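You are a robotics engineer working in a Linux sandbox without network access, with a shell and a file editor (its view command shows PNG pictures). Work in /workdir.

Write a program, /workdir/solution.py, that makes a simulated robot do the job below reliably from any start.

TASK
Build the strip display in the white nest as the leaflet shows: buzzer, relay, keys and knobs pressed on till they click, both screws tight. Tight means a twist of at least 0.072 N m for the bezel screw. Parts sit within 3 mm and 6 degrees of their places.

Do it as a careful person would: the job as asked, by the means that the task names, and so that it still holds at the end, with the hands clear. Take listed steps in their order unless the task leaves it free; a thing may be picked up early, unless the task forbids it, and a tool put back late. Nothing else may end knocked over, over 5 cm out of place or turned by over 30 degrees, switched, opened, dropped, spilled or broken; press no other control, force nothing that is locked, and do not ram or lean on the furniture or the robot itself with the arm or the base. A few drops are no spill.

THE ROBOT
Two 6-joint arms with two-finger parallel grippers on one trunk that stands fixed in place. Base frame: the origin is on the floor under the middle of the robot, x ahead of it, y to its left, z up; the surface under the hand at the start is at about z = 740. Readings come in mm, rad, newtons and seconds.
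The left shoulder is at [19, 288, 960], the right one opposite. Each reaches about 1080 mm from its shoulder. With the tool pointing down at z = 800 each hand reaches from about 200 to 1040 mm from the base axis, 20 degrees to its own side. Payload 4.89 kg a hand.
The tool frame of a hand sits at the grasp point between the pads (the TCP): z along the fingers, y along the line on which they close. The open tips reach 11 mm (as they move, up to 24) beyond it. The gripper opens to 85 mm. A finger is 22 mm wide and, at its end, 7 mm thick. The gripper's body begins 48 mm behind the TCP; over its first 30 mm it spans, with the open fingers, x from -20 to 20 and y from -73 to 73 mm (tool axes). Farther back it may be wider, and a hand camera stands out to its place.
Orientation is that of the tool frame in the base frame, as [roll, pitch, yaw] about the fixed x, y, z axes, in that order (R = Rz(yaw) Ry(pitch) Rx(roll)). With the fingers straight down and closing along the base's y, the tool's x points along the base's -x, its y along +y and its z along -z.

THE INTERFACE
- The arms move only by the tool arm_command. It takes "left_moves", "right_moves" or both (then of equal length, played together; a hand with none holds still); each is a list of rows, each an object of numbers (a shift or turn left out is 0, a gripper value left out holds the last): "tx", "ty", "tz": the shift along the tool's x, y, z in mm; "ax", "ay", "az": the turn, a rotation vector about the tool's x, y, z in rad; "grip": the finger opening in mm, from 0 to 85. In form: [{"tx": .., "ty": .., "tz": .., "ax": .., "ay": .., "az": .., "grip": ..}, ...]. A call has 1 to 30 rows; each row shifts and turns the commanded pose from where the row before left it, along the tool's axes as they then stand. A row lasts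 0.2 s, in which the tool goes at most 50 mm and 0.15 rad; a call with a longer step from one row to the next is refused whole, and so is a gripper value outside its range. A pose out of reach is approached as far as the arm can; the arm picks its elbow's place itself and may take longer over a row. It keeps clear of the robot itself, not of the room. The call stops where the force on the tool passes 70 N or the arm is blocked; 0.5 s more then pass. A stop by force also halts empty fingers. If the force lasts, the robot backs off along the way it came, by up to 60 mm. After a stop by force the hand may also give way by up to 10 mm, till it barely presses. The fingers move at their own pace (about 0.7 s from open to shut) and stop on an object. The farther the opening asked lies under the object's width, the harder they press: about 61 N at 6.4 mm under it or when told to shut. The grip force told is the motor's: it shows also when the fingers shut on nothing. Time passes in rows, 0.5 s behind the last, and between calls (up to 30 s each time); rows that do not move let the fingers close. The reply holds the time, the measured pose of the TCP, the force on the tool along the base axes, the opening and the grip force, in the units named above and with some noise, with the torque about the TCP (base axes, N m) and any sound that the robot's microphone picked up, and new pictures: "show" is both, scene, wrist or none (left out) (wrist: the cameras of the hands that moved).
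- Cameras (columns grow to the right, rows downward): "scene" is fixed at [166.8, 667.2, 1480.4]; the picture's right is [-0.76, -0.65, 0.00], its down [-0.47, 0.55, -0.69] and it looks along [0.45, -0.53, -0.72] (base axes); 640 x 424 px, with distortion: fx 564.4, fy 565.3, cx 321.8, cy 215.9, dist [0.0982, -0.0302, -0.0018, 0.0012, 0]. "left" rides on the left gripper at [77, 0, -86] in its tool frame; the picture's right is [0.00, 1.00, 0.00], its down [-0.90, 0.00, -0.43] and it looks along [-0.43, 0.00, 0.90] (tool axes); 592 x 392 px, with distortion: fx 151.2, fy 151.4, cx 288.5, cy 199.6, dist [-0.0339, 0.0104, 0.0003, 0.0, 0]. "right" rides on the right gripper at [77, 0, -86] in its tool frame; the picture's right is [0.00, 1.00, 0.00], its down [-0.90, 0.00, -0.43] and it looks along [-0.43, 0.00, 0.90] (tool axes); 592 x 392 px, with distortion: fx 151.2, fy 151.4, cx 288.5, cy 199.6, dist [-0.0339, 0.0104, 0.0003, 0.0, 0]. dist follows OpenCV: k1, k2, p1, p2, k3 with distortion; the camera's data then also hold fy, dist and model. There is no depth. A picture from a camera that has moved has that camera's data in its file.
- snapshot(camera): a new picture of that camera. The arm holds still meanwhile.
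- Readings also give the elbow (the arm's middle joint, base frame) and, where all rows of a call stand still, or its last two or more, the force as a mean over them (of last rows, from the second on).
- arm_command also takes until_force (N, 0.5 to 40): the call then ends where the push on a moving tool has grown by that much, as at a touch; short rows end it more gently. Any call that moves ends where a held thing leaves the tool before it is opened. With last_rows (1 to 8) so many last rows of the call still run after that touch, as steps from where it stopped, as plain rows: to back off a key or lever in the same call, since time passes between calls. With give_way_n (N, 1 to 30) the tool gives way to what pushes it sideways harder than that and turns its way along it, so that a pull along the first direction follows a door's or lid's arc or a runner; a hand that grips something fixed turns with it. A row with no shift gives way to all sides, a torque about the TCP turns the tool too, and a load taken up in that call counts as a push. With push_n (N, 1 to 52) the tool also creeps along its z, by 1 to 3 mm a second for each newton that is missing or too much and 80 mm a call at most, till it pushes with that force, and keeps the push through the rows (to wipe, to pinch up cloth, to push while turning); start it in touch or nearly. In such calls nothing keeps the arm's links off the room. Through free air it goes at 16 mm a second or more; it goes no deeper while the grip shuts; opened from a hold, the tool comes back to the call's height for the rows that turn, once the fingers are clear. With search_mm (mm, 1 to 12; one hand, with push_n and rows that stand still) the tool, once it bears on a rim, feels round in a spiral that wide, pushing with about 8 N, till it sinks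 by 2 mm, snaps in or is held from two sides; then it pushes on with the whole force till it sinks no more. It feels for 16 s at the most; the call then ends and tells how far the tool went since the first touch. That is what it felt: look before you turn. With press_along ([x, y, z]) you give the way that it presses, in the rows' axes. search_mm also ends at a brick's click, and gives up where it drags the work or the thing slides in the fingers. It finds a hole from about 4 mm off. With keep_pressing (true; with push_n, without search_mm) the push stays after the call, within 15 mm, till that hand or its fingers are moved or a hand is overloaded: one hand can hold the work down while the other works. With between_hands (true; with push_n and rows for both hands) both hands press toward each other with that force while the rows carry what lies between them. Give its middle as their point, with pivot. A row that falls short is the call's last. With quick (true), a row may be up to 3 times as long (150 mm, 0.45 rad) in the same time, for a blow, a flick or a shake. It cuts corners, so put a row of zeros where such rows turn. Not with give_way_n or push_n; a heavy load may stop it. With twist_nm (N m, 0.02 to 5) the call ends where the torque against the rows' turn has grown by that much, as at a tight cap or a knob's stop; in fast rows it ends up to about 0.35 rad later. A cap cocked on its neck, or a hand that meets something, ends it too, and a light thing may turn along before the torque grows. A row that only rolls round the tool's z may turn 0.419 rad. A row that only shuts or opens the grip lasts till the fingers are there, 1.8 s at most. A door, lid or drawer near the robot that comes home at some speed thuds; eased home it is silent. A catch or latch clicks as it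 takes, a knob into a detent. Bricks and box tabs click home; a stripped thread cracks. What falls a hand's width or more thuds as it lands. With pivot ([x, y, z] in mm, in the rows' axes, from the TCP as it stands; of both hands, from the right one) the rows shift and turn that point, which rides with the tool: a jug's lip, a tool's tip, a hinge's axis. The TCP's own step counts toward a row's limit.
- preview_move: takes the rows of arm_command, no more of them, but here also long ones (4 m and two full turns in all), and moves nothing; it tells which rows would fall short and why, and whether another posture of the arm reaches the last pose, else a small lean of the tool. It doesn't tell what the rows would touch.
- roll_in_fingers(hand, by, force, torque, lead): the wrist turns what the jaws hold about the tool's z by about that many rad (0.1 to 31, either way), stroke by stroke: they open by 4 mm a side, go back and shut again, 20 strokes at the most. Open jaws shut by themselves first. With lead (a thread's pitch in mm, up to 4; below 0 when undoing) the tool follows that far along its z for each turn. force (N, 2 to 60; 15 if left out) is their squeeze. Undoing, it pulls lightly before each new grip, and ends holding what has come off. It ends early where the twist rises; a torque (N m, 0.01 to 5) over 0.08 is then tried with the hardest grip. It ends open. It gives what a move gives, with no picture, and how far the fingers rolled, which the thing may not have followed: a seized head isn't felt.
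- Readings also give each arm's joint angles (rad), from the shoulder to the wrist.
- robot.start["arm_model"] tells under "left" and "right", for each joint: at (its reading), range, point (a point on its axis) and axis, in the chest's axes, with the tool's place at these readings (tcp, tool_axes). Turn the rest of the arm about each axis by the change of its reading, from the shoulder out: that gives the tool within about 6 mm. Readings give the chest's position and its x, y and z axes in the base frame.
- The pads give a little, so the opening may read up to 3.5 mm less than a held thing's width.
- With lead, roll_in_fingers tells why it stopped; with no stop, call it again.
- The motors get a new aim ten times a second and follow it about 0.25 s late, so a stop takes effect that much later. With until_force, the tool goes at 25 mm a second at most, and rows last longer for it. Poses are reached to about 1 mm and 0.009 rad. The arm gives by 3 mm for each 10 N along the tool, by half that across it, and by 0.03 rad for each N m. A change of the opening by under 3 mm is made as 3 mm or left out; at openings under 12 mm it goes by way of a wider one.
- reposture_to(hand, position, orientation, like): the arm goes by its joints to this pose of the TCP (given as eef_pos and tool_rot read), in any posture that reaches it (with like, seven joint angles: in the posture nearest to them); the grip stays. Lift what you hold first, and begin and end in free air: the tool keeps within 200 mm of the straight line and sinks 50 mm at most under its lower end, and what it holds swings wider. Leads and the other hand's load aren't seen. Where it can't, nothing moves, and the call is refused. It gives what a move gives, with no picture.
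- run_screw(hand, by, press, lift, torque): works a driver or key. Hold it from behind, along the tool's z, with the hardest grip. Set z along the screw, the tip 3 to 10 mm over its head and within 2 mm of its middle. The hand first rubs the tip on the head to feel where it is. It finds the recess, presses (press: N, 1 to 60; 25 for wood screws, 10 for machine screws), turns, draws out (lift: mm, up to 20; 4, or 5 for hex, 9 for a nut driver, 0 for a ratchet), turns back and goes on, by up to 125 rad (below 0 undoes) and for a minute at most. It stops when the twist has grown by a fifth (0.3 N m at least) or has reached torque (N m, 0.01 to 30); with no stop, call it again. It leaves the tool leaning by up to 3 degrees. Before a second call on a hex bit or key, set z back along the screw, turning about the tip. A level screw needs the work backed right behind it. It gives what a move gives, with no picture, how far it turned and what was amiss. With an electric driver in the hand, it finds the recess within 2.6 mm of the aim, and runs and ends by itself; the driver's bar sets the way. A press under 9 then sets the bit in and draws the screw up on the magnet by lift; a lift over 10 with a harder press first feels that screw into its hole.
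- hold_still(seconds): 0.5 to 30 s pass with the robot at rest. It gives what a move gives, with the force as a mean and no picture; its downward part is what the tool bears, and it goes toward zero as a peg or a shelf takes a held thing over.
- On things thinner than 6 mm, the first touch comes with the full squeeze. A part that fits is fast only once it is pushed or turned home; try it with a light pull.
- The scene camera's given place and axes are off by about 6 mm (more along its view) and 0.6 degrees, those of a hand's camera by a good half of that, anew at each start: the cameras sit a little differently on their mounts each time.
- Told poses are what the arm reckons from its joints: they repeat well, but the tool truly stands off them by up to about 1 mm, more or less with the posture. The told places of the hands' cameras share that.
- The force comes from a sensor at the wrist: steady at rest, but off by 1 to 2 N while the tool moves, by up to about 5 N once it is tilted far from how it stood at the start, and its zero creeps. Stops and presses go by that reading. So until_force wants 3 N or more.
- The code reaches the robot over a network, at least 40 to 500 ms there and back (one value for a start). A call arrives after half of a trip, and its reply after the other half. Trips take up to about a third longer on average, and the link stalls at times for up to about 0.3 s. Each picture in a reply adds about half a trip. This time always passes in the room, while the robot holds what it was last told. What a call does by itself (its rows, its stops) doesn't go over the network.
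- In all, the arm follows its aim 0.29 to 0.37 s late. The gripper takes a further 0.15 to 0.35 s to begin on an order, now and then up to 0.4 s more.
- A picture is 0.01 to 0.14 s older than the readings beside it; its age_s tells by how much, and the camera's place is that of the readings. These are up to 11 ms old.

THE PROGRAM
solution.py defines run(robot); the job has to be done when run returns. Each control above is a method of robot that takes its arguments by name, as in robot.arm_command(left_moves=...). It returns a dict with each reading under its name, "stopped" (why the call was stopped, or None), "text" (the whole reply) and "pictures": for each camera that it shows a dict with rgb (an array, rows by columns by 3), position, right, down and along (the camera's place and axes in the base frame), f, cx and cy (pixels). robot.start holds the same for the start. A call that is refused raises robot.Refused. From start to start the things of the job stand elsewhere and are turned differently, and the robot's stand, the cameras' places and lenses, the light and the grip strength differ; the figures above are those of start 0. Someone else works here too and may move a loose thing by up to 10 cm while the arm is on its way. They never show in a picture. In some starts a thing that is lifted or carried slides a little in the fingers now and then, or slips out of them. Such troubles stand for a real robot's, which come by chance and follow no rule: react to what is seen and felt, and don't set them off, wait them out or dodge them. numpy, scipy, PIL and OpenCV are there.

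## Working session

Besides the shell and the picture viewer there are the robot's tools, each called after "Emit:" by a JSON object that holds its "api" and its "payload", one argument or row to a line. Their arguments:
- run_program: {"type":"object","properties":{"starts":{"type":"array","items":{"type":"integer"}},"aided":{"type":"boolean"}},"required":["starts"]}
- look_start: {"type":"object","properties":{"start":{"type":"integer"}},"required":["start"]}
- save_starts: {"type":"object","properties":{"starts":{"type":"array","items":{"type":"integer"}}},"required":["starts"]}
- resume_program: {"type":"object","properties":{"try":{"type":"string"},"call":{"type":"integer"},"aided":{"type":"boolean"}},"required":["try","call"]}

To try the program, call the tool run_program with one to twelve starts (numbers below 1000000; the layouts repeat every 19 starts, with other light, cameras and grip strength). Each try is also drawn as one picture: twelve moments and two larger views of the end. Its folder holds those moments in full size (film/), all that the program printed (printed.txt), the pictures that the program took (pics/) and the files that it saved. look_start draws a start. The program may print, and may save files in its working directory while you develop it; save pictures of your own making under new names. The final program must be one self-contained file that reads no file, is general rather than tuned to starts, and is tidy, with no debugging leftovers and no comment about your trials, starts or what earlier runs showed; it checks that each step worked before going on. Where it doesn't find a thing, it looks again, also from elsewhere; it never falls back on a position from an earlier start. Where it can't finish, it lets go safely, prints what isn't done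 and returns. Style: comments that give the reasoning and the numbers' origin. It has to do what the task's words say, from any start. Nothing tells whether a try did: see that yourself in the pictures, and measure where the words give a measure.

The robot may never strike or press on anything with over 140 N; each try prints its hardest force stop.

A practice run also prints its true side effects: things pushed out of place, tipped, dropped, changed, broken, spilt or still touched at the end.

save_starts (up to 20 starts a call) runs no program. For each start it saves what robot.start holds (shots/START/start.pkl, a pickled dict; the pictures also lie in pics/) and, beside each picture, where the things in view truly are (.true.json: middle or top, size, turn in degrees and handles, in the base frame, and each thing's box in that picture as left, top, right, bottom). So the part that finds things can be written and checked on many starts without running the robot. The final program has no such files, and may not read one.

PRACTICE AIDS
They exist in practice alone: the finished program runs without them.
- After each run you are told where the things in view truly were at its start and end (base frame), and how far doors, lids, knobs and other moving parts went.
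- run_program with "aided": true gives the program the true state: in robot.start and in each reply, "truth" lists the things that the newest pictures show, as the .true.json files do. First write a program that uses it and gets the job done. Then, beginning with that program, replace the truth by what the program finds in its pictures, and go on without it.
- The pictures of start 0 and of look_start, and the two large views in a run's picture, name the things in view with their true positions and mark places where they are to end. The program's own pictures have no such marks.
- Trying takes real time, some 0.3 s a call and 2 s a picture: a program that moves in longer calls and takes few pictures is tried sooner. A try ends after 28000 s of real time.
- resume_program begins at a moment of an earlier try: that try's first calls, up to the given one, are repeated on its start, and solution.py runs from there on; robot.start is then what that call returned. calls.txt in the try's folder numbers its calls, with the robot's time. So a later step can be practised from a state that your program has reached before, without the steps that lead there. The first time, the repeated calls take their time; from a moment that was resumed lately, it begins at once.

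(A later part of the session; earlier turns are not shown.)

```bash
cd /workdir && ls && wc -l dev/*.py && cat mk2.sh
```

```text
dev
lg
mk.sh
mk2.sh
old
pics
runs
shots
solution.py
start0
sub.py
tc.py
tmp
tv.py
    43 dev/base0.py
    61 dev/dbg.py
    26 dev/geo.py
    82 dev/off.py
    66 dev/off2.py
     9 dev/p0_head.py
   269 dev/p1_vision.py
    88 dev/p2_parts.py
   141 dev/p3_arm.py
    96 dev/s0_head.py
   341 dev/s1_vision.py
   201 dev/s2_parts.py
   308 dev/s3_find.py
   172 dev/s4_arm.py
   127 dev/s5_room.py
   436 dev/s6_hands.py
   400 dev/s7_job.py
    65 dev/x1.py
    75 dev/x2.py
    66 dev/x3.py
    68 dev/x4.py
    75 dev/x5.py
    39 dev/x6.py
    53 dev/x7.py
    54 dev/x8.py
     8 dev/x9.py
    39 dev/xa.py
    27 dev/xinj.py
    61 dev/xlib.py
  3496 total
#!/bin/bash
# usage: ./mk2.sh [extra dev files]  -> solution.py with logging and tape;  FINAL=1 ./mk2.sh -> clean file
cd /workdir/dev
if [ -n "$FINAL" ]; then cat s[0-9]_*.py | grep -vE '^\s*log\(' > ../solution.py; exit; fi
cat s[0-9]_*.py > ../solution.py; printf '\n\n' >> ../solution.py; cat dbg.py "$@" >> ../solution.py
if [ -n "$R" ]; then A="'${R%:*}',${R#*:}"; else A="None"; fi
printf '\nlog=say\n_run=run\ndef run(robot): _run(Tape(robot,%s))\n' "$A" >> ../solution.py
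```

```bash
cd /workdir && cat dev/s0*.py dev/s1*.py
```

```text
"""Builds the strip display in the white nest, in the leaflet's order.

The hand cameras find every thing on the blue table, by its colour against the table's and then by laying
its edges on the pictures. Each move is checked against a model of the room. Each part is looked at twice
before it is gripped, and checked by depth, sound and picture once it is put on. Units: mm, rad, N."""

import math
from dataclasses import dataclass
from functools import cache, cached_property

import cv2
import numpy as np
from scipy import ndimage, optimize
from scipy.spatial.transform import Rotation

PI = math.pi


class Trouble(Exception):
    """A step didn't work as planned; it may be tried again."""


class Stuck(Exception):
    """A step can't be done."""


# ----------------------------------------------------------------------------------------------
# Rigid motions (4 x 4)
# ----------------------------------------------------------------------------------------------

def frame(shift=(0, 0, 0), turn=(0, 0, 0)):
    """The motion with that shift and that rotation vector."""
    T = np.eye(4)
    T[:3, :3] = cv2.Rodrigues(np.array(turn, float))[0]
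    T[:3, 3] = shift
    return T


def at(x=0.0, y=0.0, z=0.0, yaw=0.0):
    return frame((x, y, z), (0, 0, yaw))


def pitched(angle):
    return frame(turn=(0, angle, 0))


def inv(T):
    out = np.eye(4)
    out[:3, :3] = T[:3, :3].T
    out[:3, 3] = -T[:3, :3].T @ T[:3, 3]
    return out


def apply(T, points):
    return np.asarray(points, float) @ T[:3, :3].T + T[:3, 3]


def shifted(T, shift):
    """T moved along the base axes."""
    out = T.copy()
    out[:3, 3] += shift
    return out


def raised(T, height):
    return shifted(T, (0, 0, height))


def rotvec(T):
    return Rotation.from_matrix(T[:3, :3]).as_rotvec()


def heading(v):
    return math.atan2(v[1], v[0])


def wrap(angle, period=2 * PI):
    return (angle + period / 2) % period - period / 2


def size(v):
    return np.linalg.norm(v, axis=-1)


def unit(v):
    v = np.asarray(v, float)
    return v / np.maximum(size(v), 1e-9)[..., None]


def grid(middle, half, step, z):
    """Points on a level plane: x grows with the row, y with the column."""
    half = np.broadcast_to(half, 2)
    xs, ys = (middle[i] + np.arange(-half[i], half[i] + step / 2, step) for i in (0, 1))
    return np.stack(np.broadcast_arrays(xs[:, None], ys[None], float(z)), -1)


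# ----------------------------------------------------------------------------------------------
# Pictures
# ----------------------------------------------------------------------------------------------

class View:
    """A hand camera's picture, with its lens. Its pose (axes: right, down, along) follows the calibration."""

    def __init__(self, picture, arm, told, gap):
        self.rgb = np.ascontiguousarray(picture["rgb"][..., :3]).astype(np.float32)
        self.focal = np.array([picture["f"], picture.get("fy", picture["f"])], float)
        self.centre = np.array([picture["cx"], picture["cy"]]) - 0.5     # told from the picture's corner, not the first pixel
        self.dist = np.array(picture.get("dist", np.zeros(5)), float)
        self.arm, self.told, self.hand = arm, told, hand_shape(gap)

    @property
    def tool(self):
        return shifted(self.told, -self.arm.offset)

    @property
    def pose(self):
        return self.tool @ self.arm.mount

    @property
    def eye(self):
        return self.pose[:3, 3]

    def pixels(self, q):
        """Pixels of points given in the camera's axes."""
        z = np.maximum(q[..., 2], 1e-3)
        x, y = np.clip(q[..., 0] / z, -4, 4), np.clip(q[..., 1] / z, -4, 4)
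        k1, k2, p1, p2, k3 = self.dist
        r2 = x * x + y * y
        k = 1 + r2 * (k1 + r2 * (k2 + r2 * k3))
        bent = np.stack([x * k + 2 * p1 * x * y + p2 * (r2 + 2 * x * x),
                         y * k + p1 * (r2 + 2 * y * y) + 2 * p2 * x * y], -1)
        return bent * self.focal + self.centre

    def project(self, points):
        return self.pixels(apply(inv(self.pose), points))

    def inside(self, uv, margin):
        h, w = self.rgb.shape[:2]
        return np.all((uv >= margin) & (uv <= (w - 1 - margin, h - 1 - margin)), axis=-1)

    def shows(self, points, covers=(), grow=2.0):
        """Which of a list of points are in the picture, and hidden neither by the hand nor by these things."""
        seen, back = self.inside(self.project(points), 2), inv(self.tool)
        seen[seen] = ~self.hand.hides(apply(back, points[seen]), apply(back, self.eye), grow)
        seen[seen] = in_sight(points[seen], self.eye, covers, grow)
        return seen

    def on_level(self, points, z):
        """Where the lines of sight through these points meet the level z."""
        return self.eye + (points - self.eye) * (self.eye[2] - z) / (self.eye[2] - points[..., 2:])

    def slant(self, points):
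        """The tangent of the angle between the line of sight and the plumb line."""
        return size((points - self.eye)[..., :2]) / np.maximum(self.eye[2] - points[..., 2], 1e-3)

    @cached_property
    def tint(self):
        """Each pixel's lightness, warmth (red over blue) and greenness, as logarithms against the table's.

        Light and colour cast multiply the colours, so they drop out. The table is known as the coolest
        large surface under the camera; its colour is then followed across the picture."""
        c = np.log(cv2.GaussianBlur(self.rgb, (0, 0), 0.5) + 6)
        tint = np.stack([c.mean(2), c[..., 0] - c[..., 2], c[..., 1] - (c[..., 0] + c[..., 2]) / 2], -1)
        small = cv2.resize(tint, None, fx=0.25, fy=0.25, interpolation=cv2.INTER_AREA)
        below = grid(self.eye + (80, 0, 0), (220, 280), 10, TABLE).reshape(-1, 3)
        found = sample(small, self.project(below[self.shows(below)]) / 4)
        found = found[found[:, 0] >= np.percentile(found[:, 0], 25)]
        table = np.median(found[found[:, 1] <= np.percentile(found[:, 1], 35)], 0)
        bare = ((size(small[..., 1:] - table[1:]) < 0.08) & (abs(small[..., 0] - table[0]) < 0.5)).astype(np.float32)
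        local = ((cv2.GaussianBlur(small * bare[..., None], (0, 0), 4) + 0.02 * table)
                 / (cv2.GaussianBlur(bare, (0, 0), 4)[..., None] + 0.02))
        return (tint - cv2.resize(local, tint.shape[1::-1])).astype(np.float32)

    def tint_at(self, points):
        return sample(self.tint, self.project(points))


def in_sight(points, eye, things, grow=2.0):
    """Which of a list of points none of these things hides from the eye."""
    seen = np.ones(len(points), bool)
    for thing in things:
        back = inv(thing.pose)
        seen[seen] = ~thing.shape.hides(apply(back, points[seen]), apply(back, eye), grow)
    return seen


def sample(image, uv, smooth=cv2.INTER_LINEAR):
    """The image at an array of pixels."""
    flat = np.asarray(uv, np.float32).reshape(-1, 2)
    rows = np.pad(flat, ((0, 256 - len(flat) % 256), (0, 0))).reshape(-1, 256, 2)
    out = cv2.remap(image, rows, None, smooth, borderMode=cv2.BORDER_REPLICATE)
    return out.reshape(-1, 3)[:len(flat)].reshape(uv.shape[:-1] + (3,))


def dimple(view, face, radii):
    """How much darker than all round it a dot near the middle of that face is: over 0.15 where it has a bore."""
    middles = grid((0, 0), 1.5, 0.5, 0).reshape(-1, 1, 3)
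    ring = np.array([(math.cos(a), math.sin(a), 0) for a in np.arange(0, 2 * PI, PI / 6)])
    dot, rim = (view.tint_at(apply(face, middles + ring * (*r, 0)))[..., 0] for r in ((0.6, 0.6), radii))
    return (rim.min(1) - dot.mean(1)).max()


def plan_view(views, points, covers=()):
    """The tints at a grid of points, mostly from the camera that stood most nearly above; and which were seen."""
    total, weight = np.zeros(points.shape), np.zeros(points.shape[:-1])
    for view in views:
        slant = view.slant(points)
        seen = slant < 1.5
        # Where a known thing lies anywhere along the line of sight, the pixel tells nothing new.
        seen[seen] = view.shows(view.on_level(points[seen], TABLE), covers)
        w = np.exp(-6 * slant[seen])
        total[seen] += w[:, None] * view.tint_at(points[seen])
        weight[seen] += w
    return (total / np.maximum(weight, 1e-12)[..., None]).astype(np.float32), weight > 0


# ----------------------------------------------------------------------------------------------
# Shapes, and fitting their edges to pictures
# ----------------------------------------------------------------------------------------------

class Shape:
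    """A part as boxes and upright cylinders, with the edges that show on it."""

    def __init__(self, step=3.0):
        self.step = step
        self.points, self.tangents, self.signs = np.zeros((0, 3)), np.zeros((0, 3)), np.zeros(0)
        self.boxes, self.cylinders, self.box_outlines, self.outlines = [], [], [], []

    def _add(self, points, tangents, sign):
        self.points = np.vstack([self.points, points])
        self.tangents = np.vstack([self.tangents, tangents])
        self.signs = np.r_[self.signs, np.full(len(points), sign)]
        return self

    def line(self, a, b, sign=0):
        """sign: 0 for any step in colour, 1 for a thin bright line."""
        a, b = np.array(a, float), np.array(b, float)
        n = max(1, round(size(b - a) / self.step - 0.4))
        return self._add(a + np.outer((np.arange(n) + 1) / (n + 1), b - a), np.tile(unit(b - a), (n, 1)), sign)

    def rect(self, x, y, z, length, width, sign=0):
        corners = [(x + i * length / 2, y + j * width / 2, z) for i, j in ((-1, -1), (1, -1), (1, 1), (-1, 1))]
        for i in range(4):
            self.line(corners[i], corners[(i + 1) % 4], sign)
        return self

    def circle(self, x, y, z, radius):
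        n = 4 * max(2, round(PI / 2 * radius / self.step))
        a = np.arange(n) * 2 * PI / n
        return self._add(np.c_[x + radius * np.cos(a), y + radius * np.sin(a), np.full(n, z)],
                         np.c_[-np.sin(a), np.cos(a), np.zeros(n)], 0)

    def box(self, x, y, z0, z1, length, width, edges="top"):
        self.boxes.append([x - length / 2, y - width / 2, z0, x + length / 2, y + width / 2, z1])
        if "outline" in edges:
            self.box_outlines.append(np.reshape(self.boxes[-1], (2, 3)))
        if "top" in edges:
            self.rect(x, y, z1, length, width)
        if "foot" in edges:
            self.rect(x, y, z0, length, width)
        if "side" in edges:
            for i in (-1, 1):
                for j in (-1, 1):
                    corner = (x + i * length / 2, y + j * width / 2)
                    self.line((*corner, z0), (*corner, z1))
        return self

    def cylinder(self, x, y, z0, z1, radius, edges="top"):
        self.cylinders.append([x, y, z0, z1, radius])
        if "top" in edges:
            self.circle(x, y, z1, radius)
        if "foot" in edges:
            self.circle(x, y, z0, radius)
        if "side" in edges:
            self.outlines.append((x, y, z0, z1, radius))
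        return self

    def edges(self, eye):
        """Points, tangents and kinds of the edges, with the outlines as seen from eye."""
        extra = Shape(self.step)
        for ends in self.box_outlines:      # an edge is on the outline where just one of its faces shows
            facing = np.array([eye < ends[0], eye > ends[1]])
            for k, i, j in np.ndindex(3, 2, 2):
                a, b, line = (k + 1) % 3, (k + 2) % 3, ends.copy()
                if facing[i, a] != facing[j, b]:
                    line[:, a], line[:, b] = ends[i, a], ends[j, b]
                    extra.line(*line)
        for x, y, z0, z1, radius in self.outlines:
            far = math.hypot(eye[0] - x, eye[1] - y)
            if far > 3 * radius:
                for side in (-1, 1):
                    a = heading((eye[0] - x, eye[1] - y)) + side * math.acos(radius / far)
                    foot = (x + radius * math.cos(a), y + radius * math.sin(a))
                    extra.line((*foot, z0), (*foot, z1))
        return (np.vstack([self.points, extra.points]), np.vstack([self.tangents, extra.tangents]),
                np.r_[self.signs, extra.signs])

    @cached_property
    def bounds(self):
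        """The lowest and the highest corner of the box round it all."""
        corners = [c for b in self.boxes for c in (b[:3], b[3:])]
        corners += [c for x, y, z0, z1, r in self.cylinders for c in ((x - r, y - r, z0), (x + r, y + r, z1))]
        return np.min(corners, 0), np.max(corners, 0)

    def hides(self, points, eye, grow=-0.03):
        """Which points (all in the shape's axes) lie behind its solids, these grown by so many mm."""
        d = eye - points
        d = np.where(np.abs(d) < 1e-6, 1e-6, d)

        def through(low, high):
            t0, t1 = (low - grow - points) / d, (high + grow - points) / d
            return np.maximum(np.minimum(t0, t1).max(1), 0) < np.minimum(np.maximum(t0, t1).min(1), 1)

        near = through(*self.bounds)
        points, d = points[near], d[near]
        hidden = np.zeros(len(points), bool)
        if not len(points):
            return near
        for box in np.array(self.boxes):
            hidden |= through(box[:3], box[3:])
        flat = (d[:, :2] ** 2).sum(1)
        for x, y, z0, z1, radius in self.cylinders:
            o = points[:, :2] - (x, y)
            mid = -(o * d[:, :2]).sum(1) / flat
            half = np.sqrt(np.maximum(mid ** 2 - ((o ** 2).sum(1) - (radius + grow) ** 2) / flat, 0))
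            t0, t1 = (z0 - grow - points[:, 2]) / d[:, 2], (z1 + grow - points[:, 2]) / d[:, 2]
            hidden |= (np.maximum(np.maximum(mid - half, np.minimum(t0, t1)), 0)
                       < np.minimum(np.minimum(mid + half, np.maximum(t0, t1)), 1))
        near[near] = hidden
        return near

    def distance(self, points):
        """How far each point (in the shape's axes) is from its solids; 0 inside."""
        least = np.full(len(points), np.inf)
        for box in np.array(self.boxes):
            least = np.minimum(least, box_distance(points, box[:3], box[3:]))
        for x, y, z0, z1, radius in self.cylinders:
            out = np.maximum(size(points[:, :2] - (x, y)) - radius, 0)
            least = np.minimum(least, np.hypot(out, points[:, 2] - np.clip(points[:, 2], z0, z1)))
        return least


def box_points(low, high, step):
    """Points all over a box's faces."""
    axes = [np.linspace(a, b, 2 + int((b - a) / step - 0.01)) for a, b in zip(low, high)]
    points = np.stack(np.meshgrid(*axes), -1).reshape(-1, 3)
    return points[((points == low) | (points == high)).any(1)]


def box_distance(points, low, high):
    return size(points - np.clip(points, low, high))


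def seen_edges(view, shape, to_camera, covers):
    """The shape's edge points that the picture shows. covers: (shape, its pose in the camera's axes)."""
    eye = inv(to_camera)[:3, 3]
    points, tangents, signs = shape.edges(eye)
    q = apply(to_camera, points)
    uv = view.pixels(q)
    along = view.pixels(apply(to_camera, points + 0.1 * tangents)) - uv
    keep = (q[:, 2] > 10) & view.inside(uv, 6) & ~shape.hides(points, eye)
    keep &= size(along) > 0.03 * view.focal[0] / np.maximum(q[:, 2], 10)
    for cover, pose in covers:
        back = inv(pose)
        keep &= ~cover.hides(apply(back, q), back[:3, 3], 1.2)
    along = unit(along)
    return np.flatnonzero(keep), points[keep], uv[keep], np.c_[-along[keep, 1], along[keep, 0]], signs[keep]


def find_edges(view, uv, normals, signs, reach):
    """How far along each normal, within reach pixels, the edge lies, and how strong it is."""
    if not len(uv):
        return np.zeros(0), np.zeros(0)
    s = np.arange(-reach - 3, reach + 3.01, 0.25)
    across = uv[:, None] + s[None, :, None] * normals[:, None]
    along = np.c_[normals[:, 1], -normals[:, 0]][:, None]
    profile = sum(sample(view.rgb, across + k * along, cv2.INTER_CUBIC) for k in (-0.8, 0, 0.8)) / 3
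    slope = 4 * ndimage.gaussian_filter1d(profile, 2.0, axis=1, order=1)
    ridge = -16 * ndimage.gaussian_filter1d(profile.mean(2), 3.2, axis=1, order=2)
    strength = np.where(signs[:, None] == 1, 2 * ridge, np.sqrt((slope ** 2).mean(2)))
    peak = np.zeros_like(strength, bool)
    peak[:, 1:-1] = (strength[:, 1:-1] >= strength[:, :-2]) & (strength[:, 1:-1] > strength[:, 2:])
    # Of several edges in reach, a strong and near one is taken.
    score = np.where(peak & (np.abs(s) <= reach), np.sqrt(np.maximum(strength, 0)) * np.exp(-(s / reach) ** 2), 0)
    best, rows = np.clip(score.argmax(1), 1, len(s) - 2), np.arange(len(uv))
    left, top, right = (strength[rows, best + k] for k in (-1, 0, 1))
    offset = s[best] + 0.125 * (left - right) / np.minimum(left - 2 * top + right, -1e-6)
    found = score[rows, best] > 0
    return np.where(found, offset, 0), np.where(found, top, 0)


@dataclass
class Fit:
    values: np.ndarray
    spread: np.ndarray      # of each value, from the scatter of the edges
    share: float            # of the edge points in view, those found within a pixel
    count: int              # edge points in view


def fit(scene, sigma, reaches=(6, 4, 2.5, 1.5, 1.5)):
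    """Finds the values (start: zeros, expected size: sigma) that lay the shapes' edges on the pictures'.

    scene(values) lists (view, shape, the shape's pose in the camera's axes, covers)."""
    sigma = np.array(sigma, float)
    x = np.zeros(len(sigma))
    info, share, count = np.diag(sigma ** -2.0), 0.0, 0
    for reach in reaches:
        marks, strengths = [], []
        for view, shape, pose, covers in scene(x):
            _, points, uv, normals, signs = seen_edges(view, shape, pose, covers)
            offset, strength = find_edges(view, uv, normals, signs, reach)
            marks.append((points, normals, uv + offset[:, None] * normals))
            strengths.append(strength)
        strength = np.concatenate(strengths)
        count = len(strength)
        if count < 4:
            return Fit(x, sigma, 0.0, count)

        def misses(values):
            return np.concatenate([((view.pixels(apply(pose, points)) - goal) * normals).sum(1)
                                   for (view, _, pose, _), (points, normals, goal) in zip(scene(values), marks)])

        r = misses(x)
        J = np.array([(misses(x + 1e-4 * np.eye(len(x))[i]) - r) / 1e-4 for i in range(len(x))]).T
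        # The grain makes slopes of about 2 grey levels a pixel; an edge is placed to about 0.4 pixel.
        trust = np.clip((strength - 2) / 6, 0, 1) / 0.4 ** 2
        step = np.zeros(len(x))
        for scale in (reach, reach / 2, reach / 3, reach / 4, reach / 4):
            w = trust / (1 + ((r + J @ step) / scale) ** 2)
            info = J.T @ (J * w[:, None]) + np.diag(sigma ** -2.0)
            step = -np.linalg.solve(info, J.T @ (w * r) + x / sigma ** 2)
        x = x + step
        share = float(np.mean((np.abs(r + J @ step) < 1) & (strength > 3)))
    return Fit(x, np.sqrt(np.diag(np.linalg.inv(info))), share, count)
```

```bash
cd /workdir && cat dev/s2*.py
```

```text
# ----------------------------------------------------------------------------------------------
# The things. Sizes and tints are measured on the things themselves. Each has its origin under its
# middle, z up and x along the strip, away from the orange tab.
# ----------------------------------------------------------------------------------------------

TABLE = 740.0
NEST_TOP = 12.0
PINS = [(-70.0, -15.0), (-70.0, 15.0), (32.0, -15.0), (32.0, 15.0)]
SWITCHES = {"red key": (50.0, 12.0), "blue key": (50.0, -12.0), "white key": (67.0, 0.0)}
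BUZZER_PEG, RELAY_PEG, SCREEN_X = -52.0, -27.5, -19.0
SHAFT_X, SCREW_X = 92.0, 112.0
DRIVER_X, DRIVER_TIP = 42.0, 5.0        # the drivers stand this far from their block's middle, this high
LEAFLET_LEAN = 0.54


def nest_shape():
    s = Shape().box(0, 0, 0, NEST_TOP, 299, 95).rect(-128.5, 0, NEST_TOP, 12, 22)
    for j in (-1, 1):
        for i in (-1, 1):
            s.box(i * 86.7, j * 32.7, NEST_TOP, 17, 62.6, 13.3, "")
        s.box(-129, j * 18.2, NEST_TOP, 17, 13, 13.8, "")
    return s.box(129, 0, NEST_TOP, 17, 13, 50, "")


def housing_shape():
    s = Shape(2.0).rect(0, 0, 13.6, 239.6, 48.2, sign=1).box(-127.5, 0, 0, 8.3, 11, 18)
    s.box(0, 0, 0, 2, 241, 50, "")
    for i in (-1, 1):
        s.box(0, i * 24.1, 0, 13.5, 241.6, 2, "").box(i * 119.8, 0, 0, 13.5, 2, 50.2, "")
        s.cylinder(i * SCREW_X, 0, 2, 30.8, 5.35).circle(i * SCREW_X, 0, 30.8, 2.1)
    for x, y in PINS:
        s.cylinder(x, y, 2, 28, 2, "")
    for x in (-97, -35, 60, 97):        # the ribs under the board
        s.line((x, -17, 9), (x, 17, 9), sign=1)
    return s


def board_shape():
    s = Shape(2.0).box(0, 0, 0, 2, 208, 42.7).box(2.9, 0, 2, 12.1, 22.2, 16.2)
    s.cylinder(BUZZER_PEG, 0, 2, 7.5, 2.3).box(RELAY_PEG, 0, 2, 6, 10.3, 6.1)
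    for x, y in SWITCHES.values():
        s.box(x, y, 2, 5.4, 8.6, 8.6)
    for i in (-1, 1):
        s.box(i * SHAFT_X, 0, 2, 8.1, 12.2, 12.2).cylinder(i * SHAFT_X, 0, 8.1, 34, 2.8, "")
    for x, y in PINS:
        s.circle(x, y, 2, 2.35)
    return s


def screen_shape():
    s = Shape(2.0).box(0, 0, 0, 7.5, 114, 43).rect(0, 0, 8, 92, 37.6)
    for x, y in PINS:
        s.circle(x - SCREEN_X, y, 7.5, 2.5)
    return s


def bezel_shape():
    s = Shape(2.0).box(0, 0, 0, 25, 248.3, 57.8, "outline").rect(SCREEN_X, 0, 25, 88, 33.7)
    for x, y in SWITCHES.values():
        s.circle(x, y, 25, 6.5)
    for i in (-1, 1):
        s.circle(i * SHAFT_X, 0, 25, 4.2).circle(i * SCREW_X, 0, 25, 2.66)
    return s


def block_shape():
    """The tool block, with the hand driver that stays in it."""
    return Shape(4.0).box(0, 0, 0, 70, 190, 70, "top side").cylinder(DRIVER_X, 0, 70, 197, 16, "")


def driver_shape():
    """The electric driver, from its tip up. Its body is rounded; the black panels and the cross on top are sharp."""
    s = Shape(2.0).box(0, 0, 114, 221, 42, 42, "").cylinder(0, 0, 78, 114, 15, "").cylinder(0, 0, 0, 78, 3, "")
    for i in (-1, 1):
        s.line((i * 2, 0, 221.6), (i * 7, 0, 221.6), sign=1).line((0, i * 2, 221.6), (0, i * 7, 221.6), sign=1)
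        for z in (118, 128.4, 191.7):
            s.line((i * 21.3, -13.1, z), (i * 21.3, 13.1, z))
        for y in (-13.1, 13.1):
            s.line((i * 21.3, y, 128.4), (i * 21.3, y, 191.7))
    return s


def leaflet_shape():
    """The leaflet's stand, as steps under the leaning face. The origin is on its front edge."""
    s = Shape(6.0)
    back, top = 265 * math.tan(LEAFLET_LEAN), 265
    s.line((0, -209, 0), (0, 209, 0)).line((0, -209, 0), (back, -209, top)).line((0, 209, 0), (back, 209, top))
    for k in range(12):
        s.box(back * (k + 1) / 12 + 100, 0, 0, top * (k + 1) / 12, 200, 418, "")
    return s


def round_shape(radius, height, edges="top foot side"):
    return Shape(1.0).cylinder(0, 0, 0, height, radius, edges)


SHAPES = {
    "nest": nest_shape(), "housing": housing_shape(), "board": board_shape(), "screen": screen_shape(),
    "bezel": bezel_shape(), "block": block_shape(), "driver": driver_shape(), "leaflet": leaflet_shape(),
    "holder": Shape(2.0).box(0, 0, 0, 13, 90, 40),
    "buzzer": round_shape(7, 10), "spacer": round_shape(6, 11).circle(0, 0, 11, 2.5),
    "relay": Shape(1.0).box(0, 0, 0, 10, 17, 13, "top foot side"), "knob": round_shape(11.3, 15, "").circle(0, 0, 15, 10.5),
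    "screw": round_shape(2, 16, "side").cylinder(0, 0, 16, 20, 4.5, "top foot"),
    **{key: round_shape(5.5, 24) for key in SWITCHES}, "lump": round_shape(9, 15),
}

# How a thing lies on its side: its pose over the spot under its middle, with its top toward x. A screw rests on
# head and tip, so its axis rises by 9 degrees; its spot is under the head.
LYING = {
    "screw": at(z=4.7) @ pitched(math.radians(81)) @ at(z=-18),
    **{kind: at(z=SHAPES[kind].bounds[1][1]) @ pitched(PI / 2) @ at(z=-SHAPES[kind].bounds[1][2] / 2, yaw=PI / 2)
       for kind in (*SWITCHES, "spacer", "buzzer", "knob", "relay")},
}

# The parts with a bore in the foot alone, and the half axes of a ring on the foot just outside it.
BORED = {"buzzer": (4.5, 4.5), "relay": (7, 4.8), "knob": (6, 6), **{key: (3, 3) for key in SWITCHES}}

# Lightness, warmth and greenness against the blue table; anything grey is 0.27 warmer than that.
WHITE, GREY, BLACK = (0.25, 0.27, -0.03), (-0.08, 0.28, -0.04), (-0.8, 0.26, -0.04)
GREEN, ORANGE, YELLOW = (-0.62, 0.08, 0.36), (-0.3, 0.9, -0.1), (-0.1, 1.15, 0.28)
RED, BLUE, GLASS = (-0.52, 0.95, -0.39), (-0.44, -0.57, -0.14), (-0.92, 0.08, -0.11)


def tip_length(gap):
    """How far the finger tips reach beyond the TCP at that opening; they swing on an arc."""
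    return float(np.interp(gap, (0, 12, 20, 40, 60, 85), (23.6, 24, 23.7, 22, 18.2, 10.5)))


def hand_shape(gap):
    """What the hand hides from its own camera, in the tool's axes: pads, links, knuckles and palm."""
    tip, s = tip_length(gap), Shape()
    for j in (-1, 1):
        s.box(0, j * (gap / 2 + 3.5), tip - 38, tip, 21, 7, "").box(0, j * (gap / 2 + 9), tip - 45, tip - 25, 15, 8, "")
        s.box(0, j * (gap / 2 + 7), tip - 55, tip - 38, 38, 14, "").box(0, j * (gap / 2 + 20), tip - 62, tip - 41, 27, 20, "")
        s.box(0, j * (gap / 10 + 38), -80, tip - 57, 38, gap / 5 + 36, "")
    return s.box(0, 0, -100, -56, 50, 70, "")


class Thing:
    """A thing of a known kind, at its pose in the base frame."""

    def __init__(self, kind, pose, seen_from=0.0):
        self.kind, self.pose, self.shape = kind, pose, SHAPES[kind]
        self.seen_from = seen_from      # how far away the camera was that placed it

    @property
    def upright(self):
        return self.pose[2, 2] > 0.7

    @property
    def middle(self):
        return apply(self.pose, np.mean(self.shape.bounds, 0))

    @property
    def radius(self):
        return size(self.shape.bounds[1] - self.shape.bounds[0]) / 2

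    @property
    def on_work(self):
        """Whether it is a small part that rests on something, and not on the table."""
        return self.radius < 20 and self.middle[2] > TABLE + 14

    @property
    def corners(self):
        return apply(self.pose, box_points(*self.shape.bounds, 1000))

    def distance(self, points):
        return self.shape.distance(apply(inv(self.pose), points))


def align(things, views, covers, sigma, reaches=(4, 2.5, 1.5, 1.5), axes=None):
    """Moves the things together so that their edges lie on the pictures'. Gives the motion and the fit.

    sigma: the expected shift and turn, along these axes (the base's if none) at the first thing's middle."""
    pivot = np.eye(4) if axes is None else axes.copy()
    pivot[:3, 3] = things[0].middle
    near = [c for c in covers if c not in things
            and size(c.middle - pivot[:3, 3]) < c.radius + things[0].radius + 100]
    cameras = [inv(view.pose) for view in views]
    fixed = [[(view.hand, inv(view.arm.mount))] + [(c.shape, camera @ c.pose) for c in near]
             for view, camera in zip(views, cameras)]

    def motion(values):
        return pivot @ frame(values[:3], values[3:]) @ inv(pivot)

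    def scene(values):
        out, moved = [], motion(values)
        for view, camera, hiding in zip(views, cameras, fixed):
            placed = [(thing.shape, camera @ moved @ thing.pose) for thing in things]
            out += [(view, *placed[i], hiding + placed[:i] + placed[i + 1:]) for i in range(len(placed))]
        return out

    found = fit(scene, np.maximum(sigma, 1e-4), reaches)
    return motion(found.values), found


def on_plane(shift, turn):
    """The sigma of a thing that slides and turns on a level surface."""
    return shift, shift, 0.3, 0, 0, turn
```

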